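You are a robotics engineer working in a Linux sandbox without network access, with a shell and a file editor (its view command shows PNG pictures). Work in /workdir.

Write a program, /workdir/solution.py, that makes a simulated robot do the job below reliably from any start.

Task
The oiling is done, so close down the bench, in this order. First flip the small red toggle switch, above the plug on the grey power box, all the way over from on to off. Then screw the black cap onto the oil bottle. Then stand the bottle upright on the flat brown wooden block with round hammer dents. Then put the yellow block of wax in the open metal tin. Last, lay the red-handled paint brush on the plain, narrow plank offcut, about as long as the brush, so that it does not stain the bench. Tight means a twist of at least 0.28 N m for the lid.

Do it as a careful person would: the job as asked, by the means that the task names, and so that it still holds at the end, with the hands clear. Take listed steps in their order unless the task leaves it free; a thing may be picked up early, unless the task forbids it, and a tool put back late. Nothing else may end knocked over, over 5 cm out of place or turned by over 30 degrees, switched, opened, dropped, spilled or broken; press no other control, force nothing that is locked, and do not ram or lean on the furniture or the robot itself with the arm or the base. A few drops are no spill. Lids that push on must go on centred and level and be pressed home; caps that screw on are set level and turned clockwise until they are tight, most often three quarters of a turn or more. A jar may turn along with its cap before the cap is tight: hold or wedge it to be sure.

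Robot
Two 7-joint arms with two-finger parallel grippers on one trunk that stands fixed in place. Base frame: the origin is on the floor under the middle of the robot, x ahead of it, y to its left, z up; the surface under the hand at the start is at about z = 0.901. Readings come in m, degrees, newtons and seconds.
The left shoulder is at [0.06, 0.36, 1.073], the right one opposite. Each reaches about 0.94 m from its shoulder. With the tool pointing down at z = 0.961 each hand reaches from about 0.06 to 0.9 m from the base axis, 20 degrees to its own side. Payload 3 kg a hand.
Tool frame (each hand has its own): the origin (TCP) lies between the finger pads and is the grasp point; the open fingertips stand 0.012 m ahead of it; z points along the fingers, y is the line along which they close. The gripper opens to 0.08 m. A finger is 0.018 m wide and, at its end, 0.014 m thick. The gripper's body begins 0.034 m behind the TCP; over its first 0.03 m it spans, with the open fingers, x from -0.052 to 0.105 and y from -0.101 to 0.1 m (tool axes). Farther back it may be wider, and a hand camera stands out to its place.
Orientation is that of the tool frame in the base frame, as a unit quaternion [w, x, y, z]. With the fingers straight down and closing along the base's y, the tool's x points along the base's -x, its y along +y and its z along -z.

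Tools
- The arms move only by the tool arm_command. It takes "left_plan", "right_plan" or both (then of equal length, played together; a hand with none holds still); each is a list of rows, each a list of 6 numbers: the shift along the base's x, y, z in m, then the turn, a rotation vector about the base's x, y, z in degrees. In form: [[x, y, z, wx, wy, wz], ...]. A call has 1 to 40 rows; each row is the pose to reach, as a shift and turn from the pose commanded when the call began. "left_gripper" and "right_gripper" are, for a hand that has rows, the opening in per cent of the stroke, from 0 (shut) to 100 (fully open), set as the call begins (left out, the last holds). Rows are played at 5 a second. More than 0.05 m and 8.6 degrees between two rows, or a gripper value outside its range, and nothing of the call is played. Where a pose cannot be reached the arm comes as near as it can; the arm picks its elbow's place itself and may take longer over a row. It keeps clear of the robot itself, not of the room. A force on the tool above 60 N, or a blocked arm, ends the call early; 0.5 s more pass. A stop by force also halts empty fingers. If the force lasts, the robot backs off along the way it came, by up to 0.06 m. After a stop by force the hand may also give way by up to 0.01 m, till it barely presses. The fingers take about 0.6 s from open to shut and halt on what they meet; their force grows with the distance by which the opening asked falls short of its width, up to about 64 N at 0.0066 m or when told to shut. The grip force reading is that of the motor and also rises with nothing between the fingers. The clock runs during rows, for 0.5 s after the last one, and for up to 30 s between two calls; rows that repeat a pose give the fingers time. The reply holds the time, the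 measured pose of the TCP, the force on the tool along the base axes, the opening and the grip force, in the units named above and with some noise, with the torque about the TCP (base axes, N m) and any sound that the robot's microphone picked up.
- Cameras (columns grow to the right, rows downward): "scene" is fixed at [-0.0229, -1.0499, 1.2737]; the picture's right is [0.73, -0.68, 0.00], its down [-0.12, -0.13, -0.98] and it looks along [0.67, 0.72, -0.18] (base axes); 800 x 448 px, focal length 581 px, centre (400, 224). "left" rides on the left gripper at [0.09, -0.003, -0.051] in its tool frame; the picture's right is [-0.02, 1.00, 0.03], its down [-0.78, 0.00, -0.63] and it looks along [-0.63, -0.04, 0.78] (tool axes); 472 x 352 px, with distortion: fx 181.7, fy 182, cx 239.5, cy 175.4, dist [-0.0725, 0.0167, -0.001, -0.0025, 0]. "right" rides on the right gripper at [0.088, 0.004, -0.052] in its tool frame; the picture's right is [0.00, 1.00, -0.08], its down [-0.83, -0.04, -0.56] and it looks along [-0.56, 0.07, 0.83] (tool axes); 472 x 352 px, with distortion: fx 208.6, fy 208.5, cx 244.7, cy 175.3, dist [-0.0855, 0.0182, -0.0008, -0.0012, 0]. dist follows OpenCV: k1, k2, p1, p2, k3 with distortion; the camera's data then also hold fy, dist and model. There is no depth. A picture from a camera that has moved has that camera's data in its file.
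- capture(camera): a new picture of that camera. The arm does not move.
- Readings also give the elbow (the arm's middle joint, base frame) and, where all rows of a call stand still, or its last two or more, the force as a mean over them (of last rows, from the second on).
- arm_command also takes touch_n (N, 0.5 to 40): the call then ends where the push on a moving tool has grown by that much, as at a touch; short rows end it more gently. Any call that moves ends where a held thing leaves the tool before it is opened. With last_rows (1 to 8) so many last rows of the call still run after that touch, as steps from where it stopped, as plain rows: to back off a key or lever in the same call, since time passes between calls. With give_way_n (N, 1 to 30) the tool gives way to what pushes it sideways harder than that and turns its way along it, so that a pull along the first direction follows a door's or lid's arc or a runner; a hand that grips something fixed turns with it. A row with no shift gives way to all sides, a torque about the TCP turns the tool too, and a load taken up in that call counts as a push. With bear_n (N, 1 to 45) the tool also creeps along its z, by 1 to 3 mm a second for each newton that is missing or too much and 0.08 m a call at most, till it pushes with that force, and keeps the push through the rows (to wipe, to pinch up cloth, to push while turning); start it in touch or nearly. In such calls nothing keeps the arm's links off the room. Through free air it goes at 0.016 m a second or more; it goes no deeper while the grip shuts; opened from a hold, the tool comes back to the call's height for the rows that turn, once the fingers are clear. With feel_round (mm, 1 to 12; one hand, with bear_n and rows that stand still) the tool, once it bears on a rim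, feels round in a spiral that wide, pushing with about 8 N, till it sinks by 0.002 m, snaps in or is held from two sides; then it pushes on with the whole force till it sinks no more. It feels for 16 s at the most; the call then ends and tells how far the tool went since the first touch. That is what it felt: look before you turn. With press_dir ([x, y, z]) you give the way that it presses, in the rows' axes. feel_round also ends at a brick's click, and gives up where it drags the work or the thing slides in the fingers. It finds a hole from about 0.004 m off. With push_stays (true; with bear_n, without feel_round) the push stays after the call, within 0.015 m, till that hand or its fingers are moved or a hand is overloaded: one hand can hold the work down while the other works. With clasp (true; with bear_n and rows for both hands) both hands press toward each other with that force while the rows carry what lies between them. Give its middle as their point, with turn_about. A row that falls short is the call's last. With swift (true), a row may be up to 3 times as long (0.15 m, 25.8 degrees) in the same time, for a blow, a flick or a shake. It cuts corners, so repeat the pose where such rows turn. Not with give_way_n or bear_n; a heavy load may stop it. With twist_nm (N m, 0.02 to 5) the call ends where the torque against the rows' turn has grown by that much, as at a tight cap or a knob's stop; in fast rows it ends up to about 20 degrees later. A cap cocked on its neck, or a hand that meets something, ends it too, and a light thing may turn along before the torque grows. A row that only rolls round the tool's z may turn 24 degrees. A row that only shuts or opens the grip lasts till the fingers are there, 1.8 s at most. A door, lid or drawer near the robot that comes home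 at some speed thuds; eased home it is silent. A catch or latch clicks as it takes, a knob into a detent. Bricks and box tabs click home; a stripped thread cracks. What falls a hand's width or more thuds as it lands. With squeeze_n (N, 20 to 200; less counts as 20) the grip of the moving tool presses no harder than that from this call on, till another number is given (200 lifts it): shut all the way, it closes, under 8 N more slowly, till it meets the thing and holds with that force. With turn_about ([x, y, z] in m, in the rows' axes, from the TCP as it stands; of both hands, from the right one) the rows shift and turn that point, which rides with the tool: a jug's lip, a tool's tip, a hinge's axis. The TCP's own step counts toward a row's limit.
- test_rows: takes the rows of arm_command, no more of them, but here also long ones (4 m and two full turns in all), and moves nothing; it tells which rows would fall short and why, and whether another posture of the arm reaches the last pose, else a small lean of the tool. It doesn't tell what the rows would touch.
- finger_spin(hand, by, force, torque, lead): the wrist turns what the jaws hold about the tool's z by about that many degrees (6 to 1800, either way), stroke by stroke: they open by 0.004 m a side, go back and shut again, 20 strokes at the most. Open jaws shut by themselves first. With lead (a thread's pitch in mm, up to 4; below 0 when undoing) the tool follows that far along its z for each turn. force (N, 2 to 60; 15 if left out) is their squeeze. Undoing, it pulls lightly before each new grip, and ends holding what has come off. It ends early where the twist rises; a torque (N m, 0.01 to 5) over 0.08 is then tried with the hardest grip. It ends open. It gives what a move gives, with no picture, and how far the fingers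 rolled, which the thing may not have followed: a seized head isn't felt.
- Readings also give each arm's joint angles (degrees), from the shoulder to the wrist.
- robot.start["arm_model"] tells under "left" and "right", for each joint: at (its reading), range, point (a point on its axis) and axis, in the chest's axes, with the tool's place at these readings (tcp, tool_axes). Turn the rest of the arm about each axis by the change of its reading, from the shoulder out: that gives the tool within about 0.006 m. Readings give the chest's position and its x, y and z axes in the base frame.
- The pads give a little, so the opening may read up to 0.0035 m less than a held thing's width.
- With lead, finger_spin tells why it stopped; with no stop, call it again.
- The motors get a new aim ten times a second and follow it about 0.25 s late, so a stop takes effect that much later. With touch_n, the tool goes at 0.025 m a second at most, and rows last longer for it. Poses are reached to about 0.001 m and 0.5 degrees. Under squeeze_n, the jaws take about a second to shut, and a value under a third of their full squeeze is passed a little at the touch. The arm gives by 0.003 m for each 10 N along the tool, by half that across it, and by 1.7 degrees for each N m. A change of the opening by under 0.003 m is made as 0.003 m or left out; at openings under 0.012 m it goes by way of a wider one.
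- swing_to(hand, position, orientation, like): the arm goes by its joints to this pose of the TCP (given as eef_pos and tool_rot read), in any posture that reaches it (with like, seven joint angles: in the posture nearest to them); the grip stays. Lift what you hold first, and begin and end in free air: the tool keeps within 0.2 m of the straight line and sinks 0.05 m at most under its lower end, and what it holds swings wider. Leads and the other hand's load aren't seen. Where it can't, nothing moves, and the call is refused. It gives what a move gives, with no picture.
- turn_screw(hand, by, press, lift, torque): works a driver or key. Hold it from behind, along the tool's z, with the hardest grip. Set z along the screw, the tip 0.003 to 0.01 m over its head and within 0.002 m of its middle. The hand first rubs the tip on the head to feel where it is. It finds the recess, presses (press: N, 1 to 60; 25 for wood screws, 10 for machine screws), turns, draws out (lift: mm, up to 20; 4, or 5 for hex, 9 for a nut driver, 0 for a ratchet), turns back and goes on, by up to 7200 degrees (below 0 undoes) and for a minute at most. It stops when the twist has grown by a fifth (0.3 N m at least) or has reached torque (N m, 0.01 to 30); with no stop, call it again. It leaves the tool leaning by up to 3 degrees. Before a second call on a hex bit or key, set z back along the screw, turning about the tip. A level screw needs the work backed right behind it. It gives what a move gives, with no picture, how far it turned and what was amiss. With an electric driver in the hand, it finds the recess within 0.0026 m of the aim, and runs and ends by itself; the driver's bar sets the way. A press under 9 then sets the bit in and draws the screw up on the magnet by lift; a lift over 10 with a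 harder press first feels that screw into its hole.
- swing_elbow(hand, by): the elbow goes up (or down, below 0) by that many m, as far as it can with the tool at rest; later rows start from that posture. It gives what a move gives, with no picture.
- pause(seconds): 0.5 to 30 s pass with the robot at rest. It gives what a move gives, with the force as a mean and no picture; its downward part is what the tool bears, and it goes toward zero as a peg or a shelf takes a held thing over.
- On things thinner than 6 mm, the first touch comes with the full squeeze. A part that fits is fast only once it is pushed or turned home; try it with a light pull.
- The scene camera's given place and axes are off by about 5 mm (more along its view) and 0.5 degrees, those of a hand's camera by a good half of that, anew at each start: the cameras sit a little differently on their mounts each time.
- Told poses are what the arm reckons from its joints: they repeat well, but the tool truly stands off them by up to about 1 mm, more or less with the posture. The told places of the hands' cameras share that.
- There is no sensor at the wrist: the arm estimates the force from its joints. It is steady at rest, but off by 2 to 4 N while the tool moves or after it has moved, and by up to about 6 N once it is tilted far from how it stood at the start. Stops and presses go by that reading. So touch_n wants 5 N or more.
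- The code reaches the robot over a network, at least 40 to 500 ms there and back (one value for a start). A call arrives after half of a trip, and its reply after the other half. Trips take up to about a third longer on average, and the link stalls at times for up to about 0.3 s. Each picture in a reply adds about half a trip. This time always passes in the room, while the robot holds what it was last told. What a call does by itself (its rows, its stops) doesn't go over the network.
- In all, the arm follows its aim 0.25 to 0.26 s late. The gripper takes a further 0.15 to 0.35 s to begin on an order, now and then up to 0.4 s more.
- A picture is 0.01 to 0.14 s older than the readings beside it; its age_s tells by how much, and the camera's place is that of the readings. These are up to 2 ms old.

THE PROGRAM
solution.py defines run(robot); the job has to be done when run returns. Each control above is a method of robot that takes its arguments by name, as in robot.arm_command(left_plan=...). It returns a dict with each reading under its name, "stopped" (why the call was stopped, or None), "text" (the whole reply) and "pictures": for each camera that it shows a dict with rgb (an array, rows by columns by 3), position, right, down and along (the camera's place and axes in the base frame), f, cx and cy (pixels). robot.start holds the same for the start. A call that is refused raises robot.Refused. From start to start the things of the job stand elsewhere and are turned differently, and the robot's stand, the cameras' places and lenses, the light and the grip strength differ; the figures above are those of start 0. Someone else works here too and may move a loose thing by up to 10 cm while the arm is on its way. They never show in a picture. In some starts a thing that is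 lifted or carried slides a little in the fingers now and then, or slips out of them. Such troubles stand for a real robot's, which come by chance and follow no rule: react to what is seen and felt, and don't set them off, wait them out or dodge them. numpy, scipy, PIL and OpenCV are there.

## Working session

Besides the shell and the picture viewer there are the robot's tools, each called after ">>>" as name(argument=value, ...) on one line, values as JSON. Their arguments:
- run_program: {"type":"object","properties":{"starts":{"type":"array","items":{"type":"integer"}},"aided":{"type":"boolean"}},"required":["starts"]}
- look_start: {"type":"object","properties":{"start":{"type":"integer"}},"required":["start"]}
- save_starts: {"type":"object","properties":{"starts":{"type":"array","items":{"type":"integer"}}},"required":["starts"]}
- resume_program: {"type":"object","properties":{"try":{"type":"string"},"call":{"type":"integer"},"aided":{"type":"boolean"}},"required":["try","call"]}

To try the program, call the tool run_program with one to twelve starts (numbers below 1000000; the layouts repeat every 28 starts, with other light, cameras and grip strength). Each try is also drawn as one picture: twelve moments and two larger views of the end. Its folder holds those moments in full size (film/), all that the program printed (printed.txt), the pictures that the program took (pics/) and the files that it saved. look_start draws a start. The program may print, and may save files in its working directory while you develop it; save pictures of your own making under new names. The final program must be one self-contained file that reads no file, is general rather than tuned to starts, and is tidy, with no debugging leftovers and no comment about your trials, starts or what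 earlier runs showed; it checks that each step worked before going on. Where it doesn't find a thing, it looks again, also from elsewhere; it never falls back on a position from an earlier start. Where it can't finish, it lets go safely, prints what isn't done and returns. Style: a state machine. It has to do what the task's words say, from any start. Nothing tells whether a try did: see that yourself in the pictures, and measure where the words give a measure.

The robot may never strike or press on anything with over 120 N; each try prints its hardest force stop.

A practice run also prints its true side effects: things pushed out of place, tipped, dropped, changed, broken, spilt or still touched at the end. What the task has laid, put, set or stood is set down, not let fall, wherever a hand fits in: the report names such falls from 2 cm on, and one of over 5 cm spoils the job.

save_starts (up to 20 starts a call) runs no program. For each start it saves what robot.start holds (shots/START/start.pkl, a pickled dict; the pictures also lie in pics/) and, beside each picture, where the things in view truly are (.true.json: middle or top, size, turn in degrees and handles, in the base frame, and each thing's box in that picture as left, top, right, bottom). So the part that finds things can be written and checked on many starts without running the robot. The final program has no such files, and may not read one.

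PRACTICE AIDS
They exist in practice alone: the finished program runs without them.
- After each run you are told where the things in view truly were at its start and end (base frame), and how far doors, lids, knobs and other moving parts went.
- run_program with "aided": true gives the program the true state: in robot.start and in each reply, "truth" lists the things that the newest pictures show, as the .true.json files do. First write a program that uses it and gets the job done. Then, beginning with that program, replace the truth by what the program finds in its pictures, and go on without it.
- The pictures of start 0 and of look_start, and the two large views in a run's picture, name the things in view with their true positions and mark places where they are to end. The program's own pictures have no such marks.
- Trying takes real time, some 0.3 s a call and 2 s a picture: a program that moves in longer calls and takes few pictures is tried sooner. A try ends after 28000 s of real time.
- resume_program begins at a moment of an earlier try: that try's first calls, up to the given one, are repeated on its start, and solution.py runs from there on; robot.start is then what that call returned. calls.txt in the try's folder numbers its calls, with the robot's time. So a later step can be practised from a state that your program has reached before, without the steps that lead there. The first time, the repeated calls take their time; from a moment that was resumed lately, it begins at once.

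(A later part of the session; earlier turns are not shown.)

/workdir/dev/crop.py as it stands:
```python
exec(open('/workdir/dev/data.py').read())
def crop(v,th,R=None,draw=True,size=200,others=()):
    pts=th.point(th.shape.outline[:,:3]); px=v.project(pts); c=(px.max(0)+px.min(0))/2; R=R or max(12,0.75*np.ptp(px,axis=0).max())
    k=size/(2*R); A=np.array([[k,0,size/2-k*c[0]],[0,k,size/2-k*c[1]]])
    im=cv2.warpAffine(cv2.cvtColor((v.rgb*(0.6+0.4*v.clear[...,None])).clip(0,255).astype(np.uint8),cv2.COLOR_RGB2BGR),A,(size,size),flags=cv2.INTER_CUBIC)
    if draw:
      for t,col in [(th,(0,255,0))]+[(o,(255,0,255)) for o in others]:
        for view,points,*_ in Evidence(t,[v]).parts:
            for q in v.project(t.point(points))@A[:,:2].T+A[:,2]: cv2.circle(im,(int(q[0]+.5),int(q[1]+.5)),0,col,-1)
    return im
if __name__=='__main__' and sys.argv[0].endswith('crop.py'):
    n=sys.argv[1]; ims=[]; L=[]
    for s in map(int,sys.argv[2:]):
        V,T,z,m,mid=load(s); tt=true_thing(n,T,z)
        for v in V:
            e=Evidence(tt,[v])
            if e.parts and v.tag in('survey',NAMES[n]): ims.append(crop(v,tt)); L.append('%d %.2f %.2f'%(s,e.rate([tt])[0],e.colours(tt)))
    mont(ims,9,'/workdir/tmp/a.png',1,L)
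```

```bash
cd /workdir && cat src/60_hand.py src/70_bench.py
```

```text
# ------------------------------------------------------------------------------------ motion


TOUCH = 7.0
ARM_MARGIN = 0.008


@dataclass(eq=False)
class Grasp:
    """The tool's pose in a thing's own frame, and the thing's width between the pads."""
    position: np.ndarray
    axes: np.ndarray
    width: float
    cost: float = 0.0

    def tool_pose(self, thing):
        return thing.point(self.position), thing.axes @ self.axes

    def between(self, thing, pose):
        """The grasp with which a tool at this pose holds the thing."""
        return replace(self, position=(pose[0] - thing.position) @ thing.axes, axes=thing.axes.T @ pose[1])


@dataclass(eq=False)
class Load:
    """A thing in a hand, and where it was taken from."""
    name: str
    origin: Thing
    grasp: Grasp


@dataclass(eq=False)
class Reach:
    """A pose to work at; `lead` points from there to where the straight approach begins."""
    position: np.ndarray
    axes: np.ndarray
    lead: np.ndarray
    cost: float = 0.0
    hand: "Hand" = None
    posture: np.ndarray = None

    @property
    def hover(self):
        return self.position + self.lead, self.axes


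def cheapest_first(options):
    return sorted(options, key=lambda option: option.cost)


class Hand:
    """One arm with its gripper and camera: plain moves, and planned ways round obstacles."""

    def __init__(self, robot, readings, side):
        self.robot, self.readings, self.side = robot, readings, side
        self.model = ArmModel(robot.start, side)
        self.other = None
        self.load = None
        self.mount = np.zeros(6)

    @property
    def pose(self):
        return tool_pose(self.readings, self.side)

    @property
    def joints(self):
        return np.array(self.readings[self.side + "_joint angles"])

    @property
    def opening(self):
        return self.readings[self.side + "_opening"]

    @property
    def force(self):
        return np.array(self.readings[self.side + "_ft_force"])

    @property
    def held(self):
        """The load where it is now."""
        position, axes = self.pose
        axes = axes @ self.load.grasp.axes.T
        return replace(self.load.origin, position=position - axes @ self.load.grasp.position, axes=axes)

    def call(self, control, **arguments):
        reply = getattr(self.robot, control)(**arguments)
        self.readings.update(reply)
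        return reply

    def rows(self, poses):
        position, axes = self.pose
        return [np.r_[p - position, rotvec(r @ axes.T)].tolist() for p, r in poses]

    def command(self, rows, opening=None, **options):
        if opening is not None:
            options[self.side + "_gripper"] = float(np.clip(100 * opening / FULL_OPENING, 0, 100))
        return self.call("arm_command", **{self.side + "_plan": rows}, **options)

    def play(self, poses, opening=None, **options):
        """Go through the poses, in calls that each turn less than half a turn."""
        while True:
            rows = list(itertools.takewhile(lambda row: norm(row[3:]) < 170, self.rows(poses[:40])))
            reply = self.command(rows, opening, **options)
            poses = poses[len(rows):]
            if reply["stopped"] or not poses:
                return reply

    def move(self, position, axes=None, step=0.03, opening=None, **options):
        end = position, self.pose[1] if axes is None else axes
        return self.play(line(self.pose, end, step), opening, **options)

    def shift(self, offset, **options):
        return self.move(self.pose[0] + offset, **options)

    def grip(self, opening, **options):
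        return self.command([[0.0] * 6], opening, **options)

    def feel(self, position, beyond=0.0, touch=TOUCH):
        """Move gently to a position and `beyond` it; returns whether a touch ended the move."""
        start, axes = self.pose
        way = unit(position - start)
        near = position - way * min(0.008, norm(position - start)), axes
        poses = line(self.pose, near, 0.01) + line(near, (position + way * beyond, axes), 0.002)
        return bool(self.play(poses, touch_n=touch)["stopped"])

    def spheres(self, opening):
        """The gripper and its load as spheres in the tool frame."""
        spheres = [self.model.body, self.model.finger_spheres(opening)]
        if self.load:
            grasp = self.load.grasp
            points = self.load.origin.shape.outline[::5, :3]
            points = (np.vstack([points, points * [1, 1, 0]]) - grasp.position) @ grasp.axes
            spheres.append(np.column_stack([points, np.full(len(points), 0.003)]))
        return np.vstack(spheres)

    def hull(self):
        spheres = np.vstack([self.model.body, self.model.finger_spheres(self.opening)])
        centres, radii = self.model.hull(self.joints, spheres)
        return centres[0], radii

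    def clearance(self, joints, solids, opening):
        return least_gaps(*self.model.hull(joints, self.spheres(opening)), solids)

    def arm_clearance(self, joints, solids):
        return least_gaps(*self.model.hull(joints, np.zeros((0, 4))), solids)

    def feasible(self, reaches, solids, clutter, opening):
        """The best reaches that this hand can make, fully costed. Fingers may enter the clutter."""
        model = self.model
        stretch = np.array([model.wrist_reach(*reach.hover) for reach in reaches]) - EASY_WRIST_REACH
        positions, axes = np.array([r.position for r in reaches]), np.array([r.axes for r in reaches])
        near = [solid for solid in solids if solid.distance(positions).min() < 0.25]
        finger_gaps, body_gaps = (
            least_gaps(positions[:, None] + spheres[:, :3] @ axes.mT, spheres[:, 3], obstacles)
            for spheres, obstacles in ((model.finger_spheres(opening), near), (model.body, near + clutter)))
        costs = (np.array([reach.cost for reach in reaches]) + ramp(stretch, -0.02, 0.02)
                 + 0.5 * ramp(finger_gaps, 0.005, 0) + 4 * ramp(body_gaps, 0.015, 0) ** 2
                 + 0.03 * np.sqrt(norm(rotvec(axes @ self.pose[1].T))))
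        fitting = np.flatnonzero((stretch < 0.02) & (finger_gaps > 0.0005) & (body_gaps > 0.002))
        fitting = fitting[np.argsort(costs[fitting])[:30]]
        index, postures = model.postures([reaches[i].hover for i in fitting])
        if not len(index):
            return []
        index = fitting[index]
        working, miss = model.inverse(positions[index], axes[index], postures, 20)
        arm_gaps = self.arm_clearance(working, solids + clutter)
        costs = (costs[index] + np.maximum(model.strain(postures), model.strain(working))
                 + 4 * ramp(arm_gaps, 0.05, 0) ** 2)
        best = {index[k]: replace(reaches[index[k]], cost=costs[k], hand=self, posture=postures[k])
                for k in np.argsort(-costs) if miss[k] < 5e-4 and arm_gaps[k] > ARM_MARGIN}
        return cheapest_first(best.values())

    def gap_to_other(self, joints):
        centres, radii = self.model.hull(joints, self.model.body[self.model.body[:, 3] > 0.004])
        others, other_radii = self.other.hull()
        squares = (centres ** 2).sum(-1)[..., None] + (others ** 2).sum(-1) - 2 * centres @ others.T
        return (np.sqrt(np.abs(squares)) - radii[:, None] - other_radii).min(axis=(1, 2))

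    def is_free(self, joints, solids, opening, margin=0.02):
        """Whether a way keeps the margin from each obstacle, or near its ends what they have."""
        centres, radii = self.model.hull(joints, self.spheres(opening))
        gaps = np.array([self.gap_to_other(joints) - 0.01]
                        + [least_gaps(centres, radii, [solid]) for solid in solids])
        travelled = np.r_[0, np.cumsum(norm(np.diff(self.model.forward(joints)[0], axis=0)))]
        allowed = np.minimum(gaps[:, :1] + 0.2 * np.maximum(travelled - 0.08, 0),
                             gaps[:, -1:] + 0.2 * np.maximum(travelled[-1] - travelled - 0.08, 0))
        return bool(np.all(gaps >= np.minimum(margin, allowed - 0.001 - 0.3 * np.maximum(allowed, 0))))

    def way_by_rows(self, reach, solids, opening, heights):
        """The lowest free way up, across and down from whose end the reach can be made."""
        start, goal, model = self.pose, reach.hover, self.model
        approach = line(goal, (reach.position, reach.axes))
        for long_way, height in itertools.product((False, True), heights):
            over = [model.drawn_in(at_height(p, height), r) if height > p[2] + 0.005 else (p, r)
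                    for p, r in (start, goal)]
            across = line(*over, long_way=long_way)
            if max(model.wrist_reach(*pose) for pose in over) < EASY_WRIST_REACH + 0.002:
                across = [model.drawn_in(*pose) for pose in across]
            corners = [start, over[0], *across, goal]
            poses = [pose for a, b in zip(corners, corners[1:])
                     if norm(a[0] - b[0]) + np.abs(a[1] - b[1]).max() > 1e-5
                     for pose in line(a, b, 0.045, 8.3)] or [goal]
            joints = model.follow(self.joints, poses + approach)
            if (joints is not None and self.arm_clearance(joints[-1], solids)[0] > ARM_MARGIN
                    and self.is_free(np.vstack([self.joints, joints[:len(poses)]]), solids, opening)):
                return [("rows", poses)]
        return None

    def way_by_swing(self, reach, solids, opening, heights):
        """Up, by the joints into the posture that the reach needs, and down."""
        start, goal, model = self.pose, reach.hover, self.model
        for height in heights:
            over = [model.drawn_in(at_height(p, max(height, p[2])), r) for p, r in (start, goal)]
            rise = model.follow(self.joints, line(start, over[0]))
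            fall = model.follow(reach.posture, line(goal, over[1]))
            if rise is None or fall is None:
                continue
            swing = np.linspace(rise[-1], fall[-1], 30)
            joints = np.vstack([self.joints, rise, swing, fall[::-1], reach.posture])
            if self.clearance(swing, solids, opening).min() > 0.05 and self.is_free(joints, solids, opening):
                return [("rows", line(start, over[0])), ("swing", (*over[1], fall[-1])),
                        ("rows", line(over[1], goal))]
        return None

    def go(self, way, opening=None):
        for kind, leg in way:
            if kind == "rows":
                reply = self.play(leg, opening)
            else:
                turned = Rotation.from_matrix(leg[1]).as_quat(scalar_first=True)
                reply = self.call("swing_to", hand=self.side, position=leg[0].tolist(),
                                  orientation=turned.tolist(), like=leg[2].tolist())
            self.check(reply)

    def check(self, reply):
        """Make sure that a move ran to its end and that the load is still there."""
        if self.load and self.opening < self.load.grasp.width / 3:
            name, self.load = self.load.name, None
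            raise Setback(f"the {name} slipped out of the fingers")
        if reply["stopped"]:
            raise Setback(f"the {self.side} arm was stopped: {reply['stopped']}")

    def rise(self, height):
        """Go straight up, then inwards as far as the arm's reach demands."""
        position, axes = self.pose
        self.check(self.move(*self.model.drawn_in(position + height * UP, axes)))

    def room_to_turn(self, clockwise):
        """How far the wrist can still turn the downward tool, as seen from above."""
        rising = (self.model.forward(self.joints)[3][0, 6, 2] < 0) == clockwise
        return self.model.high[6] - self.joints[6] if rising else self.joints[6] - self.model.low[6]

    def turn(self, angle, step=20.0, opening=None, **options):
        """Turn about the vertical, clockwise as seen from above."""
        angles = np.linspace(0, -angle, int(np.ceil(max(abs(angle) / step, 1))) + 1)[1:]
        return self.command([[0, 0, 0, 0, 0, float(a)] for a in angles], opening, **options)


# --------------------------------------------------------------------------------- the bench

CLUTTER_HEIGHT = 0.027      # pegs, chips and tools that lie about and are not looked for
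LANDMARKS = ("power box", "beam", "bottle", "charger", "tin")

# Viewpoints of both hands: x, sideways shift, z, yaw, tilt.
SURVEYS = (((0.38, 0, 1.28, 0, -12), (0.50, 0.09, 1.25, -55, 0), (0.52, 0, 1.27, 0, -15),
            (0.50, -0.09, 1.25, 55, 0), (0.61, 0, 1.25, 0, 15)),
           ((0.48, -0.2, 1.26, -35, 15), (0.36, -0.22, 1.25, -20, -15), (0.45, 0, 1.27, 0, 25),
            (0.38, 0.2, 1.25, 20, -15), (0.50, 0.18, 1.26, 25, 15)))


class Bench:
    """What is known of the bench: its height and where the things are."""

    def __init__(self, robot, hands):
        self.robot, self.hands = robot, hands
        self.middle = np.clip(np.mean([hand.pose[0][1] for hand in hands]), -0.25, 0.25)
        self.height = None
        self.things = {}

    def solids(self, *without):
        without += tuple(hand.load.name for hand in self.hands if hand.load)
        return [solid for name, thing in self.things.items() if name not in without
                for solid in thing.solids()]

    @property
    def clutter(self):
        return [Solid((self.height + CLUTTER_HEIGHT) * UP, (3.0,))]

    def snap(self, hand):
        picture = self.robot.capture(camera=hand.side)["pictures"][hand.side]
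        spheres, radii = map(np.concatenate, zip(*(each.hull() for each in self.hands)))
        return View(picture, hand.mount, spheres, radii)

    def sweep(self, viewpoints):
        """Lead both cameras over the bench, side by side."""
        views = []
        for x, shift, z, yaw, tilt in viewpoints:
            plans = {}
            for hand in self.hands:
                position = np.array([x, self.middle + shift - 0.2 * hand.model.mirror, z])
                goal = hand.model.drawn_in(position, tool_axes(yaw, tilt))
                plans[hand.side + "_plan"] = hand.rows(line(hand.pose, goal))
            count = max(map(len, plans.values())) + 1
            self.hands[0].call("arm_command", **{key: rows + rows[-1:] * (count - len(rows))
                                                 for key, rows in plans.items()})
            views += [self.snap(hand) for hand in self.hands]
        return views

    def survey(self, shapes):
        """Find the given things anywhere on the bench, from further viewpoints if need be."""
        centre = np.array([0.65, self.middle, 0])
        views, missing = [self.snap(hand) for hand in self.hands], dict(shapes)
        for name in missing:
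            self.things.pop(name, None)
        for viewpoints in SURVEYS:
            views += self.sweep(viewpoints)
            if self.height is None:
                mounts = [hand.mount for hand in self.hands]
                self.height = calibrate(views, mounts, Grid(centre, 0.55, 0.002))
            for name, shape in list(missing.items()):
                best = search(shape, views, centre, 0.62, self.height, self.screens(name))[:1]
                if best and best[0].score > shape.least:
                    self.things[name] = best[0]
                    del missing[name]
            if not missing:
                return
        raise Setback("not found: " + ", ".join(missing))

    def screens(self, name):
        """The solids that may hide the named thing: the tall ones, and those in the hands."""
        screens = self.solids(name, *(other for other in self.things if other not in LANDMARKS))
        return screens + [solid for hand in self.hands if hand.load for solid in hand.held.solids()]

    def locate(self, name, views):
        """Update a thing from close views, also if it has been moved; returns whether it is seen."""
        known, screens = self.things[name], self.screens(name)
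        best = refine(known, views, screens)
        for fit in search(known.shape, views, known.position, 0.13, known.position[2], screens)[:1]:
            if fit.score > best.score + 0.05:
                best = fit
        if best.score > known.shape.least:
            self.things[name] = best
        return best.score > known.shape.least
```

```bash
cd /workdir && cat src/80_handling.py
```

```text
# ------------------------------------------------------------------- grasps and resting places

CAP_SEAT = 0.1585           # height of the cap's lower rim when it sits loose on the neck


def cap_grasps(cap):
    return [Grasp(0.015 * UP, tool_axes(0), 2 * CAP_RADIUS)]


def bottle_grasps(bottle):
    return [Grasp((CAPPED_HEIGHT - 0.004) * UP, tool_axes(0, tilt), 2 * CAP_RADIUS, tilt / 40)
            for tilt in (0, 20, 40, 60)]


def wax_grasps(wax):
    """By its upper edge, so that it hangs deep into the tin."""
    (_, _, top, half), = wax.shape.solids
    turns = [(tool_axes(0, tilt), abs(tilt) / 60) for tilt in (0, -12, 12, -25, 25, -40, -55)]
    return [Grasp((top - 0.004) * UP - 0.008 * axes[:, 2], axes, 2 * half[1], cost) for axes, cost in turns]


def brush_grasps(brush):
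    """By the handle, as near the head as there is room for."""
    return [Grasp(np.array([x, 0, 0.0145 + 0.0003 * abs(roll) + 0.0001 * abs(tilt)]),
                  tool_axes(yaw, tilt, roll), width, cost + abs(tilt) / 40 + abs(roll) / 10)
            for (x, width, cost), yaw, (tilt, roll) in itertools.product(
                ((-0.035, 0.022, 0), (-0.075, 0.03, 1)), (0, 180),
                ((0, 0), (0, 10), (0, -10), (-25, 0), (15, 0)))]


def on_the_neck(cap, bottle):
    return [(twin, 0) for twin in replace(cap, position=bottle.point(CAP_SEAT * UP), axes=np.eye(3)).twins()]


def on_the_block(bottle, block):
    spot = block.point(BLOCK_SIZE * UP)
    return [(twin, 0) for twin in replace(bottle, position=spot, axes=np.eye(3)).twins()]


def in_the_tin(wax, tin):
    """Centred in the tin, best level and low."""
    (_, _, top, half), = wax.shape.solids
    corners = lattice((-1, 1), (-1, 1), (-1, 1)) * [*half, top / 2]
    places = []
    for pitch, roll in itertools.product((0, 50, -50), (0, 8, -8, 16, -16, 25, -25)):
        lean = rot([roll, 0, 0]) @ rot([0, pitch, 0])
        leaning = corners @ lean.T
        cost = 4 * ramp(TIN_BORE - norm(leaning[:, :2]).max(), 0.0025, 0) + abs(pitch) / 12
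        for yaw, gap in itertools.product(range(0, 360, 10), (0.003, 0.011, 0.019, 0.025, 0.032, 0.04)):
            middle = tin.point((TIN_FLOOR + gap - leaning[:, 2].min()) * UP)
            axes = rot(yaw * UP) @ lean
            places.append((replace(wax, position=middle - axes[:, 2] * top / 2, axes=axes), cost + 150 * gap))
    return places


def on_the_offcut(brush, offcut):
    return [(replace(brush, position=twin.point(OFFCUT_SIZE * UP), axes=twin.axes), 0)
            for twin in offcut.twins()]


@dataclass
class Errand:
    """A thing to be taken to another, and how it may be held and set down."""
    thing: str
    goal: str
    grasps: callable
    places: callable
    squeeze: float
    hover: float            # height over the resting place from which it is let down
    slack: float = 0.012    # how much the fingers open to let go


CAP = Errand("cap", "bottle", cap_grasps, on_the_neck, 40, 0.04)
BOTTLE = Errand("bottle", "block", bottle_grasps, on_the_block, 200, 0.03)
WAX = Errand("wax", "tin", wax_grasps, in_the_tin, 30, 0.06, slack=0.003)
BRUSH = Errand("brush", "offcut", brush_grasps, on_the_offcut, 50, 0.06)


# ---------------------------------------------------------------------------------- handling

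PICK_HOVER, PICK_SLACK = 0.07, 0.022


class Handling:
    """Going places, looking at things, picking them up and setting them down."""

    def __init__(self, bench):
        self.bench, self.hands = bench, bench.hands

    @property
    def carrier(self):
        return next((hand for hand in self.hands if hand.load), None)

    def travel(self, reaches, opening=None, make_room=True):
        """Go to where the approach begins, for the best of the reaches that has a free way."""
        heights = self.bench.height + np.array([0, 0.11, 0.17, 0.235, 0.30, 0.37])
        for planner, reach in itertools.product((Hand.way_by_rows, Hand.way_by_swing), reaches[:6]):
            hand = reach.hand
            if make_room and not hand.other.load:
                self.park(hand.other)
            way = planner(hand, reach, self.bench.solids() + self.bench.clutter,
                          hand.opening if opening is None else opening, heights)
            if way:
                hand.go(way, opening)
                return reach
        raise Setback("there is no free way to the work")

    def park(self, hand):
        spot = np.array([0.33, -0.5 * hand.model.mirror, 1.3])
        if norm(hand.pose[0] - spot) > 0.02:
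            reaches = hand.feasible([Reach(spot, FINGERS_DOWN, np.zeros(3))], [], [], FULL_OPENING)
            self.travel(reaches, FULL_OPENING, make_room=False)

    def inspect(self, hand, name):
        """Find a thing under the hand, from higher up if it is not seen at once."""
        for height in (0.07, 0.07, None):
            view = self.bench.snap(hand)
            if hand.load:
                self.follow_slide(hand, view)
            if self.bench.locate(name, [view]):
                return
            if height:
                hand.rise(height)
        raise Setback(f"the {name} is not where it was")

    @staticmethod
    def follow_slide(hand, view):
        """Update the grasp from how the load sits between the fingers."""
        if hand.load.origin.shape.period:
            seen = refine(hand.held, [view], shifts=(0, 2), turns=(1,))
            if seen.score > seen.shape.least:
                hand.load.grasp = hand.load.grasp.between(seen, hand.pose)

    def home_in(self, name, plan, opening=None):
        """Travel and look in turn until the look no longer changes the planned reach by much."""
        reach = self.travel(plan(), opening)
        for _ in range(4):
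            self.inspect(reach.hand, name)
            position, axes = reach.hand.pose
            reach = self.travel(plan(), opening)
            if norm(reach.hover[0] - position) < 0.008 and norm(rotvec(reach.axes @ axes.T)) < 12:
                return reach
        raise Setback(f"the hand does not come to rest at the {name}")

    def picks(self, hand, name, grasp):
        reaches = [Reach(*grasp.tool_pose(twin), PICK_HOVER * UP) for twin in self.bench.things[name].twins()]
        return hand.feasible(reaches, self.bench.solids(name), self.bench.clutter, grasp.width + PICK_SLACK)

    def drops(self, hand, errand, grasp):
        places = errand.places(self.bench.things[errand.thing], self.bench.things[errand.goal])
        reaches = [Reach(*grasp.tool_pose(place), errand.hover * UP, cost) for place, cost in places]
        return hand.feasible(reaches, self.bench.solids(errand.thing), self.bench.clutter,
                             grasp.width + errand.slack)

    def choose_grasp(self, errand):
        """The hand and the grasp that suit both ends of an errand best."""
        best, least = None, np.inf
        grasps = cheapest_first(errand.grasps(self.bench.things[errand.thing]))
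        for grasp, hand in itertools.product(grasps, self.hands):
            picks = self.picks(hand, errand.thing, grasp) if grasp.cost < least else []
            if picks and grasp.cost + picks[0].cost < least:
                for drop in self.drops(hand, errand, grasp)[:1]:
                    if grasp.cost + picks[0].cost + drop.cost < least:
                        best, least = (hand, grasp), grasp.cost + picks[0].cost + drop.cost
        if best is None:
            raise Setback(f"no hand can take the {errand.thing} to the {errand.goal}")
        return best

    def pick_up(self, errand):
        name = errand.thing
        hand, grasp = self.choose_grasp(errand)
        reach = self.home_in(name, lambda: self.picks(hand, name, grasp), grasp.width + PICK_SLACK)
        if hand.feel(reach.position) and hand.pose[0][2] > reach.position[2] + 0.004:
            raise Setback(f"the fingers met something over the {name}")
        hand.grip(0, squeeze_n=errand.squeeze)
        if abs(hand.opening - grasp.width) > 0.009:
            raise Setback(f"the fingers did not close on the {name}")
        thing = self.bench.things[name]
        hand.load = Load(name, thing, grasp.between(thing, hand.pose))
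        hand.check(hand.move(*reach.hover, step=0.02))

    def carry(self, errand):
        """Take the load over its goal; returns the reach at which it rests there."""
        hand = self.carrier
        return self.home_in(errand.goal, lambda: self.drops(hand, errand, hand.load.grasp))

    def let_go(self, hand, slack, height):
        self.bench.things[hand.load.name] = replace(hand.held, axes=rot(hand.held.yaw * UP))
        hand.load = None
        hand.grip(hand.opening + slack + 0.002)
        hand.shift(height * UP, step=0.015)

    def put_back(self, hand):
        """Set the load down where it was taken from."""
        load = hand.load
        reaches = [Reach(*load.grasp.tool_pose(twin), 0.05 * UP) for twin in load.origin.twins()]
        reach = self.travel(hand.feasible(reaches, self.bench.solids(), self.bench.clutter, hand.opening))
        hand.feel(reach.position, beyond=0.02)
        self.let_go(hand, 0.012, 0.05)
```

```bash
cd /workdir && cat src/90_job.py; cat tmp/x.py
```

```text
# ----------------------------------------------------------------------------------- the job

TIGHT = 0.28                # N m, as the task asks
FINAL_TWIST = 0.42          # N m, what the cap is given to be sure of that
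PITCH, STROKE = 0.0028, 100
PRESS_DEPTH = 0.008         # aiming this much too low presses with about 20 N


class State(Enum):
    SURVEY = auto()
    SWITCH_OFF = auto()
    SEAT_CAP = auto()
    TIGHTEN_CAP = auto()
    STAND_BOTTLE = auto()
    STOW_WAX = auto()
    LAY_BRUSH = auto()
    RECOVER = auto()
    WITHDRAW = auto()
    END = auto()


STEPS = {State.SWITCH_OFF: "flip the switch to off",
         State.SEAT_CAP: "put the cap on the bottle",
         State.TIGHTEN_CAP: "screw the cap tight",
         State.STAND_BOTTLE: "stand the bottle on the block",
         State.STOW_WAX: "put the wax in the tin",
         State.LAY_BRUSH: "lay the brush on the offcut"}
ATTEMPTS = 4


class Job:
    """The state machine: each state has a method of its name, which returns the next state."""

    def __init__(self, robot):
        readings = dict(robot.start)
        left, right = self.hands = [Hand(robot, readings, side) for side in ("left", "right")]
        left.other, right.other = right, left
        self.bench = Bench(robot, self.hands)
        self.handling = Handling(self.bench)
        self.todo = list(STEPS)
        self.setbacks = Counter()

    def run(self):
        state = State.SURVEY
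        while state is not State.END:
            try:
                state = getattr(self, state.name.lower())()
            except (Setback, self.bench.robot.Refused) as trouble:
                print(f"{state.name}: {trouble}")
                self.setbacks[len(self.todo)] += 1
                state = self.after_setback(state)
        print("Not done: " + "; ".join(STEPS[step] for step in self.todo) if self.todo else "All done.")

    def after_setback(self, state):
        if state is State.WITHDRAW:
            return State.END
        return State.RECOVER if self.setbacks[len(self.todo)] < ATTEMPTS else State.WITHDRAW

    def next_step(self):
        return self.todo[0] if self.todo else State.WITHDRAW

    def step_done(self):
        self.todo.pop(0)
        return self.next_step()

    def survey(self):
        names = {"power box", "beam", "charger"} - set(self.bench.things)
        for step, errand in ((State.SEAT_CAP, CAP), (State.STAND_BOTTLE, BOTTLE),
                             (State.STOW_WAX, WAX), (State.LAY_BRUSH, BRUSH)):
            if step in self.todo:
                names |= {errand.thing, errand.goal}
        shapes = SHAPES if State.SEAT_CAP in self.todo else {**SHAPES, "bottle": CAPPED_BOTTLE}
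        self.bench.survey({name: shape for name, shape in shapes.items() if name in names})
        return self.next_step()

    def switch_off(self):
        reach = self.handling.home_in("power box", self.switch_reaches, opening=0)
        hand = reach.hand
        hand.check(hand.move(reach.position + 0.03 * UP, step=0.02, touch_n=12))
        hand.move(reach.position - 0.002 * UP, step=0.004, touch_n=40)
        hand.check(hand.move(at_height(reach.hover[0], hand.pose[0][2] + 0.002), step=0.015))
        hand.check(hand.move(*reach.hover))
        box, views = self.bench.things["power box"], [self.bench.snap(hand)]
        if refine(replace(box, shape=SWITCHED_OFF), views).score <= refine(box, views).score:
            raise Setback("the switch is still on")
        return self.step_done()

    def switch_reaches(self):
        """The shut fingers with their lower edge just under the pivot, halfway out on the lever."""
        box, reaches = self.bench.things["power box"], []
        for aside, tilt in itertools.product((0, -15, 15, -30, 30), (45, 55, 65, 75)):
            axes = tool_axes(box.yaw + aside, tilt)
            edge = box.point([-0.017 - 0.0001 * abs(aside), 0, LEVER_HEIGHT - 0.002])
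            reaches.append(Reach(edge - axes @ [0.009, 0, FINGERTIP], axes, box.axes @ [-0.05, 0, 0.03],
                                 abs(aside) / 20 + abs(tilt - 58) / 20))
        return cheapest_first(reach for hand in self.hands for reach in
                              hand.feasible(reaches, self.bench.solids(), self.bench.clutter, 0))

    def seat_cap(self):
        self.handling.pick_up(CAP)
        hand = self.handling.carrier
        seat = self.handling.carry(CAP).position[2]
        self.tap_onto_neck(hand, at_height(self.sight_neck(hand), seat))
        hand.grip(0, squeeze_n=BOTTLE.squeeze)
        turned = 0
        while turned < 290:
            turned += self.stroke(hand)
        bottle = replace(self.bench.things["bottle"], shape=CAPPED_BOTTLE,
                         position=at_height(hand.pose[0], self.bench.height))
        hand.load = Load("bottle", bottle, hand.load.grasp.between(bottle, hand.pose))
        self.bench.things["bottle"] = bottle
        del self.bench.things["cap"]
        return self.step_done()

    def sight_neck(self, hand):
        """Where the tool has the cap over the neck. Errors of looks from opposite sides cancel."""
        first = self.bench.things["bottle"].position
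        clockwise = hand.room_to_turn(True) > hand.room_to_turn(False)
        hand.turn(min(hand.room_to_turn(clockwise), 170) * (1 if clockwise else -1))
        if not self.bench.locate("bottle", [self.bench.snap(hand)]):
            raise Setback("the bottle is not under the cap")
        second = self.bench.things["bottle"].position
        if norm(first - second) > 0.009:
            raise Setback("the bottle has moved")
        return (first + second) / 2 + hand.pose[0] - hand.held.position

    @staticmethod
    def tap_onto_neck(hand, seat):
        """Let the cap down, each time at the likeliest spot not yet tried, until it slips on."""
        spots = seat + lattice(*[np.linspace(-0.005, 0.005, 26)] * 2, [0])
        chances, axes = np.exp(-(norm(spots - seat) / 0.002) ** 2), tool_axes(heading(-hand.pose[1][:, 0]))
        for _ in range(40):
            spot = spots[chances.argmax()]
            above = seat[2] + BOTTLE_HEIGHT - CAP_SEAT + 0.004
            hand.play([(at_height(point, above), axes) for point in (hand.pose[0], spot)])
            hand.feel(spot, beyond=0.004)
            if hand.pose[0][2] < seat[2] + 0.005:
                return
            chances *= 1 - 0.98 * np.exp(-(norm((spots - hand.pose[0])[:, :2]) / 0.001) ** 4)
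        raise Setback("the cap does not go on the neck")

    def stroke(self, hand):
        """Turn the cap, pressing the bottle on the bench, and grip anew; returns the angle turned."""
        angle = max(min(STROKE, hand.room_to_turn(True)), 0)
        rows = [[0, 0, -PRESS_DEPTH, 0, 0, -float(a)] for a in np.linspace(0, angle, 14)]
        hand.check(hand.command(rows[:1] + rows + [[0, 0, -PITCH * angle / 360, 0, 0, -angle]]))
        self.regrip(hand, STROKE)
        return angle

    @staticmethod
    def regrip(hand, angle):
        hand.grip(2 * CAP_RADIUS + 0.012)
        hand.turn(-min(angle, hand.room_to_turn(False)))
        hand.grip(0, squeeze_n=BOTTLE.squeeze)

    def tighten_cap(self):
        if not self.handling.carrier:
            self.handling.pick_up(BOTTLE)
        hand = self.handling.carrier
        hand.check(hand.shift(0.055 * UP, step=0.015))
        reach = self.hold_bottle(hand)
        for _ in range(8):
            before = self.twist(hand)
            hand.turn(min(60, hand.room_to_turn(True)), 2, twist_nm=FINAL_TWIST)
            if abs(self.twist(hand) - before) > TIGHT + 0.05:
                break
            self.regrip(hand, 60)
        else:
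            raise Setback("the cap does not get tight")
        hand.other.grip(FULL_OPENING)
        hand.other.check(hand.other.move(*reach.hover))
        return self.step_done()

    @staticmethod
    def twist(hand):
        return np.mean([hand.call("pause", seconds=0.5)[hand.side + "_moment"][2] for _ in range(3)])

    def hold_bottle(self, hand):
        """Close the other hand round the hanging bottle, bringing the bottle nearer if need be."""
        holder, bench = hand.other, self.bench
        for _ in range(5):
            body, reaches = hand.held.point(0.082 * UP), []
            for aside, tilt in itertools.product(range(-45, 46, 15), (70, 80)):
                yaw = heading(body - holder.model.shoulder) + aside
                reaches.append(Reach(body - 0.004 * towards(yaw), tool_axes(yaw, tilt),
                                     0.01 * UP - 0.06 * towards(yaw), (80 - tilt) / 10))
            reaches = holder.feasible(reaches, bench.solids(), bench.clutter, FULL_OPENING)
            if reaches and reaches[0].cost < 2.5:
                break
            nearer = hand.pose[0] + 0.015 * UP + 0.06 * unit(at_height([0.42, 0, 0] - hand.pose[0], 0))
            self.handling.travel([Reach(nearer, hand.pose[1], np.zeros(3), 0, hand, hand.joints)])
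        reach = self.handling.travel(reaches, FULL_OPENING)
        holder.check(holder.move(reach.position, step=0.015))
        holder.grip(0, squeeze_n=BOTTLE.squeeze)
        if abs(holder.opening - 2 * BOTTLE_RADIUS) > 0.008:
            raise Setback("the second hand did not get hold of the bottle")
        return reach

    def stand_bottle(self):
        return self.deliver(BOTTLE)

    def stow_wax(self):
        return self.deliver(WAX)

    def lay_brush(self):
        return self.deliver(BRUSH)

    def deliver(self, errand):
        handling = self.handling
        hand = handling.carrier
        if hand and not handling.drops(hand, errand, hand.load.grasp):
            handling.put_back(hand)
        if not handling.carrier:
            handling.pick_up(errand)
        hand = handling.carrier
        rest = handling.carry(errand).position
        hand.feel(rest, beyond=0 if errand is WAX else 0.012)
        if abs(hand.pose[0][2] - rest[2]) > 0.008:
            raise Setback(f"the {errand.thing} does not come to rest on the {errand.goal}")
        handling.let_go(hand, errand.slack, errand.hover)
        hand.rise(0.05)
        self.bench.snap(hand)
        return self.step_done()

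    def recover(self):
        self.clear_hands()
        return State.SURVEY

    def withdraw(self):
        self.clear_hands()
        return State.END

    def clear_hands(self):
        if self.handling.carrier:
            self.handling.carrier.rise(0.05)
            self.handling.put_back(self.handling.carrier)
        for hand in self.hands:
            self.handling.park(hand)


def run(robot):
    Job(robot).run()
ATTEMPTS=1
def _t(self):
    hand = self.handling.carrier
    hand.check(hand.shift(0.055 * UP, step=0.015))
    reach = self.hold_bottle(hand)
    def rep(l):
        r=hand.call('pause',seconds=0.5); _P._r.capture(camera='scene'); T={t['name']:t for t in _P._r.capture(camera=hand.side)['truth']}
        _log('TW',l,'yaw %.1f'%heading(hand.pose[1][:,0]),'holder %.1f'%heading(hand.other.pose[1][:,2]),r[hand.side+'_moment'][2],r[hand.other.side+'_moment'][2],[T.get(n,{}).get('yaw') for n in('lid','linseed oil bottle')])
    rep('0')
    for tq in (0.2,0.3,0.42,0.42):
        r=hand.turn(40, 2, twist_nm=tq); rep((tq,bool(r['stopped'])))
    for k in range(5):
        r=hand.turn(2); rep(('+2',r[hand.side+'_moment'][2]))
    hand.other.grip(FULL_OPENING)
    hand.other.check(hand.other.move(*reach.hover))
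    return self.step_done()
Job.tighten_cap=_t
```

```bash
cd /workdir && cat dev/rundata.py dev/t_plan.py dev/layouts.py; ls runs runs/013_start0; cat runs/013_start0/log.txt | cut -c1-220 | tail -75
```

```text
exec(open('/workdir/dev/crop.py').read())
def load_run(d):
    d=glob.glob('/workdir/runs/'+d)[0] if not d.startswith('/') else d
    P=pickle.load(open(d+'/pics.pkl','rb')); K=pickle.load(open(d+'/states.pkl','rb'))
    for p in P: p['rgb']=cv2.imdecode(p['rgb'],1)
    st=dict(P[0]['readings']); st['pictures']={p['cam']:p for p in P[:2]}
    M={h:ArmModel(st,h) for h in('left','right')}; mounts={h:K[-1]['mounts'][h].copy() if K else np.zeros(6) for h in M}
    V=[]
    for p in P:
        r=p['readings']; C=[M[h].hull(np.array(r[h+'_joint angles']),np.vstack([M[h].body,M[h].finger_spheres(r[h+'_opening'])])) for h in M]
        v=View(p,mounts[p['cam']],np.vstack([c[0][0] for c in C]),np.concatenate([c[1] for c in C])); v.tag=p['tag']; v.truth=p['truth']; v.cam=p['cam']; v.readings=r; V.append(v)
        v.pose=np.array(r[v.cam+'_eef_pos']),Rotation.from_quat(r[v.cam+'_tool_rot'],scalar_first=True).as_matrix()
    return V,K,mounts
def bgr(v): return cv2.cvtColor(v.rgb.clip(0,255).astype(np.uint8),cv2.COLOR_RGB2BGR)
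def overlay(v,things,k=2,gamma=1):
    im=cv2.resize(bgr(v),None,fx=k,fy=k,interpolation=cv2.INTER_CUBIC); im=(255*(im/255.)**gamma).astype(np.uint8)
    for t in things:
        for view,points,*_ in Evidence(t,[v]).parts:
            for q in (v.project(t.point(points))+0.5)*k: cv2.circle(im,(int(q[0]),int(q[1])),1,(0,255,0),-1)
    return im
if sys.argv[0].endswith('rundata.py'):
    ims=[];L=[]
    for a in sys.argv[1:]:
        d,ii=a.split(':'); V,K,m=load_run(d)
        for i in map(int,ii.split(',')):
            i%=len(V); k=[k for k in K if k['pic']<=i][-1] if K and K[0]['pic']<=i else None; T=[]
            if k:
                sh=lambda n: CAPPED_BOTTLE if n=='bottle' and 'cap' not in k['things'] else SHAPES[n]
                T=[Thing(sh(n),*t) for n,t in {**k['things'],**k['held']}.items() if n not in('beam','charger')]
            ims.append(overlay(V[i],T)); L.append(a.split(':')[0]+' #%d'%i)
    c=2 if len(ims)<=4 else 3 if len(ims)<=9 else 4
    mont(ims,c,'/workdir/tmp/a.png',1.75/c,L)
exec(open('/workdir/dev/layouts.py').read())
from multiprocessing import Pool
def world(s):
    st,th,z=layout(s); b=th['power box']; th['charger']=Thing(SHAPES['charger'],b.point([-0.208,0.080,0]),b.axes@rot(CY*UP))
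    rb=FakeRobot(st); rd=dict(st); H=[Hand(rb,rd,x) for x in('left','right')]; H[0].other,H[1].other=H[1],H[0]
    B=Bench(rb,H); B.height=z; B.things=th; th.pop('cap',None)
    return B,Handling(B)
V,T,z,m,mid=load(1); CY=true_thing('charger',T,z).yaw-true_thing('power box',T,z).yaw; del V
def desc(axes):
    return '%4d/%3d'%(heading(-axes[:,0]),np.degrees(np.arccos(min(1,-axes[2,2]))))
def f(s):
    B,W=world(s); out='%2d'%s
    out+=' bottle d '+' '.join('%.2f'%norm((B.things['bottle'].position-h.model.shoulder)[:2]) for h in B.hands)
    B.things['bottle'].shape=CAPPED_BOTTLE
    for e in(BOTTLE,WAX,BRUSH):
        t=time.time()
        try:
            h,g=W.choose_grasp(e); p=W.picks(h,e.thing,g)[0]; d=W.drops(h,e,g)[0]; ax=d.axes@g.axes.T; pos=d.position-ax@g.position
            out+=' | %s g%.1f p%.1f d%.1f %s'%(h.side[0],g.cost,p.cost,d.cost,desc(d.axes))
            if e is WAX: out+=' pit%3d rol%3d z%2d'%(np.degrees(np.arcsin(ax[2,0])),np.degrees(np.arcsin(ax[2,1])),1e3*(pos[2]-B.height-.004))
        except Setback as x: out+=' | FAIL'
        out+=' %.0fs'%(time.time()-t)
        B.things[e.thing]=e.places(B.things[e.thing],B.things[e.goal])[0][0]
    return out
if sys.argv[0].endswith('t_plan.py'):
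    for o in Pool(2).map(f,list(map(int,sys.argv[1:])) or range(28)): print(o)
exec(open('/workdir/dev/data.py').read())
import json
class FakeRobot:
    def __init__(s,st): s.start=st
def layout(s):
    st=pickle.load(open(f'/workdir/shots/{s}/start.pkl','rb')); T={}
    for f in glob.glob(f'/workdir/shots/{s}/pics/*.true.json'):
        j=json.load(open(f)); j=j['things'] if isinstance(j,dict) else j
        for t in j: T[t['name']]=t
    z=T['linseed oil bottle']['foot_top_z'][0]
    return st,{n:true_thing(n,T,z) for n in SHAPES if NAMES[n] in T and 'power switch' in T},z
if sys.argv[0].endswith('layouts.py'):
  for s in range(40):
    st,th,z=layout(s); miss=[n for n in SHAPES if n not in th]
    if miss: print(s,miss)
runs:
003_start0
004_start0
005_start0
006_start0
007_start0
008_start1
008_start2
009_start11
009_start13
009_start15
009_start19
009_start21
009_start22
009_start25
009_start3
009_start4
009_start5
009_start6
009_start9
010_start0
010_start13
011_start13
012_start0
013_start0

runs/013_start0:
calls.txt
film
film.png
log.txt
pics
pics.pkl
printed.txt
solution.py
states.pkl
TW (0.42, True) yaw -73.7 holder -90.3 0.26 -0.4 [123.0, 121.0]
64 t102 r turn<_t n20 p522.4,-355.3,1126.5 o30.6 F-1,-1,-3 Mz0.37 q twist_nm: 0.42 STOP the torque grew by the amount asked; the command 
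65 t103 l rep<_t n0 p523.2,-350.0,1038.6 o63.3 F0,-0,0 Mz-0.24 q   
65 t103 r rep<_t n0 p522.7,-355.1,1126.4 o30.6 F-0,-0,-4 Mz0.37 q   
TW (0.42, True) yaw -75.2 holder -91.8 0.37 -0.24 [121.0, 119.0]
66 t104 r turn<_t n1 p522.5,-355.0,1126.3 o30.6 F-1,-1,-3 Mz1.01 q   
67 t105 l rep<_t n0 p523.0,-349.9,1038.4 o63.3 F-0,-0,0 Mz-0.79 q   
67 t105 r rep<_t n0 p522.5,-355.0,1126.2 o30.6 F-0,-1,-3 Mz1.16 q   
TW ('+2', 1.01) yaw -76.9 holder -92.9 1.16 -0.79 [120.0, 118.0]
68 t106 r turn<_t n1 p522.8,-355.1,1126.2 o30.6 F-2,1,-3 Mz1.50 q   
69 t107 l rep<_t n0 p523.0,-349.8,1038.4 o63.3 F1,-0,-0 Mz-1.32 q   
69 t107 r rep<_t n0 p522.5,-354.9,1126.2 o30.6 F-2,0,-3 Mz1.48 q   
TW ('+2', 1.5) yaw -78.2 holder -93.6 1.48 -1.32 [118.0, 117.0]
70 t108 r turn<_t n1 p522.4,-355.1,1126.2 o30.6 F-1,-1,-3 Mz1.42 q   
71 t110 l rep<_t n0 p522.7,-349.6,1038.6 o63.3 F0,1,-1 Mz-1.27 q   
71 t110 r rep<_t n0 p522.4,-355.1,1126.3 o30.3 F-0,-1,-3 Mz1.44 q   
TW ('+2', 1.42) yaw -81.2 holder -93.6 1.44 -1.27 [119.0, 117.0]
72 t111 r turn<_t n1 p522.4,-355.2,1126.4 o30.3 F-0,-1,-3 Mz1.19 q   
73 t112 l rep<_t n0 p522.7,-349.6,1038.6 o63.3 F-0,1,-1 Mz-1.15 q   
73 t112 r rep<_t n0 p522.4,-355.1,1126.4 o30.3 F0,-1,-3 Mz1.16 q   
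TW ('+2', 1.19) yaw -83.0 holder -93.3 1.16 -1.15 [119.0, 118.0]
74 t113 r turn<_t n1 p522.7,-355.2,1126.4 o30.3 F-1,0,-3 Mz1.51 q   
75 t114 l rep<_t n0 p522.8,-349.7,1038.6 o63.3 F1,0,-0 Mz-1.35 q   
75 t114 r rep<_t n0 p522.5,-355.1,1126.4 o30.3 F-1,-0,-3 Mz1.57 q   
TW ('+2', 1.51) yaw -84.9 holder -93.4 1.57 -1.35 [119.0, 117.0]
76 t116 l grip<_t n1 p523.0,-350.5,1038.6 o80.1 F1,0,-0 Mz-0.11 q gripper: 100.0  
77 t118 l move<_t n2 p522.2,-289.9,1048.8 o80.1 F1,-0,-0 Mz-0.10 q   
78 t123 l go<travel<park n22 p328.9,499.9,1298.8 o80.1 F1,-0,-1 Mz0.23 q7,-46,-19,122,-14,102,-9 gripper: 100.0  
79 t124 r go<travel<home_in n5 p668.4,-250.6,1127.2 o30.3 F-0,-2,-2 Mz0.06 q17,11,-7,97,1,73,-85   
80 snap#17 r inspect<home_in<carry<deliver<stand_bottle
   grasp [  0.    0.  170.4] [  0.   0. 110.] held [ 669.2 -251.3  956.8] yaw-15 s0.41  true [ 669. -250. 1041.] yaw116.0
   locate block True [ 669.5 -250.8  900.7] yaw45 s0.55  true [ 670. -251.  915.] yaw-46.0
81 t126 r go<travel<home_in n1 p670.0,-250.6,1127.7 o30.3 F-0,-2,-3 Mz0.11 q17,11,-7,96,2,73,-86   
82 t128 r feel<deliver<stand_bottle n13 p669.5,-251.0,1098.3 o30.3 F-0,-1,-2 Mz-0.04 q touch_n: 7.0 STOP the force on the tool changed by as much as was  
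83 t130 r grip<let_go<deliver n1 p669.5,-251.0,1098.4 o44.4 F-0,-1,0 Mz-0.06 q gripper: 55.38  
84 t131 r move<shift<let_go n3 p669.7,-251.0,1127.8 o44.4 F0,-0,0 Mz-0.13 q   
85 t132 r move<rise<deliver n2 p669.3,-251.1,1177.8 o44.4 F0,-0,1 Mz-0.07 q   
86 snap#18 r deliver<stand_bottle
87 t138 r go<travel<home_in n9 p492.2,-277.3,999.4 o62.4 F-0,-0,-0 Mz0.05 q16,-8,-8,138,8,59,-141 gripper: 77.5  
88 snap#19 r inspect<home_in<pick_up<deliver<stow_wax
   locate wax True [ 491.6 -277.   900.7] yaw144 s0.42  true [ 491. -276.  913.] yaw-36.0
89 t139 r go<travel<home_in n1 p492.9,-278.0,998.1 o62.4 F-0,-0,-1 Mz-0.07 q16,-8,-8,138,8,59,-141 gripper: 77.5  
90 t143 r feel<pick_up<deliver n12 p492.9,-278.0,928.7 o62.4 F-0,-1,2 Mz0.09 q touch_n: 7.0  
91 t145 r grip<pick_up<deliver n1 p492.9,-278.1,928.7 o39.3 F0,-0,1 Mz0.10 q squeeze_n: 30, gripper: 0.0  
92 t147 r move<pick_up<deliver n4 p492.9,-277.9,998.5 o39.3 F0,0,-1 Mz-0.06 q   
93 t152 r go<travel<home_in n20 p836.3,-492.5,1017.6 o39.3 F1,-1,-1 Mz0.13 q-0,46,-19,61,25,69,-62   
94 snap#20 r inspect<home_in<carry<deliver<stow_wax
   grasp [-5.9  0.1 28.3] [  0.1 -13.6   0.2] held [ 840.3 -489.3  989.2] yaw40 s0.42  true [ 838. -490. 1002.] yaw-140.0
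   locate tin True [ 839.3 -492.5  900.7] yaw0 s0.44  true [ 838. -492.  932.] yaw87.0
95 t154 r go<travel<home_in n2 p834.4,-495.2,1018.2 o39.3 F1,-0,-1 Mz0.12 q2,44,-21,66,26,64,-53   
96 t157 r feel<deliver<stow_wax n10 p834.0,-495.8,957.6 o39.3 F1,-1,0 Mz0.19 q touch_n: 7.0  
97 t158 r grip<let_go<deliver n1 p834.0,-496.1,958.9 o44.1 F1,-1,3 Mz0.09 q gripper: 55.38  
98 t160 r move<shift<let_go n4 p833.8,-495.2,1017.3 o44.4 F1,-2,-0 Mz0.08 q   
99 t161 r move<rise<deliver n2 p833.6,-495.9,1068.3 o44.4 F0,1,1 Mz0.04 q   
100 snap#21 r deliver<stow_wax
101 t164 r go<travel<home_in n11 p485.0,-543.0,984.6 o52.2 F0,0,1 Mz0.03 q21,-10,-44,141,-10,47,35 gripper: 65.0  
102 snap#22 r inspect<home_in<pick_up<deliver<lay_brush
   locate brush True [ 533.3 -601.   900.7] yaw-49 s0.40  true [ 534. -603.  910.] yaw-50.0
103 t166 r go<travel<home_in n1 p484.9,-544.5,985.6 o52.2 F-0,0,1 Mz-0.03 q21,-11,-44,141,-10,47,33 gripper: 65.0  
104 t171 r feel<pick_up<deliver n12 p483.6,-544.1,915.2 o52.2 F0,-0,1 Mz0.17 q touch_n: 7.0  
105 t172 r grip<pick_up<deliver n1 p483.9,-544.1,915.2 o30.3 F0,-0,1 Mz0.18 q squeeze_n: 50, gripper: 0.0  
106 t174 r move<pick_up<deliver n4 p484.0,-544.2,985.0 o30.3 F-1,-1,-0 Mz0.03 q   
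107 t180 r go<travel<home_in n28 p561.1,-156.2,1011.2 o30.3 F-0,-2,0 Mz0.15 q51,3,-29,125,2,53,-73   
108 snap#23 r inspect<home_in<carry<deliver<lay_brush
   grasp [-75.4  -0.4  14.5] [0.3 0.2 0.1] held [556.5 -80.9 997.4] yaw93 s0.40  true [ 557.  -79. 1003.] yaw93.0
   locate offcut True [556.2 -83.1 900.7] yaw94 s0.46  true [556. -81. 919.] yaw-86.0
109 t181 r go<travel<home_in n1 p561.2,-157.9,1010.3 o30.3 F-1,-1,-0 Mz0.11 q51,3,-29,124,2,53,-74   
110 t185 r feel<deliver<lay_brush n16 p561.3,-157.8,951.2 o30.3 F-0,0,0 Mz0.11 q touch_n: 7.0 STOP the force on the tool changed by as much as was  
111 t186 r grip<let_go<deliver n1 p561.3,-157.7,951.1 o44.1 F-0,-1,0 Mz0.18 q gripper: 55.38  
112 t188 r move<shift<let_go n4 p561.5,-158.1,1011.0 o44.1 F-1,-0,-0 Mz-0.12 q   
113 t189 r move<rise<deliver n2 p561.6,-158.6,1061.5 o44.1 F0,0,-0 Mz0.10 q   
114 snap#24 r deliver<lay_brush
115 t192 r go<travel<park n12 p329.4,-499.4,1298.9 o80.1 F0,1,1 Mz0.03 q18,-49,-24,122,-18,104,-3 gripper: 100.0  
## All done.
cpu 13
```

```bash
cd /workdir && python dev/rundata.py 013_start0:18,20,21,24
```

```text
(no output)
```

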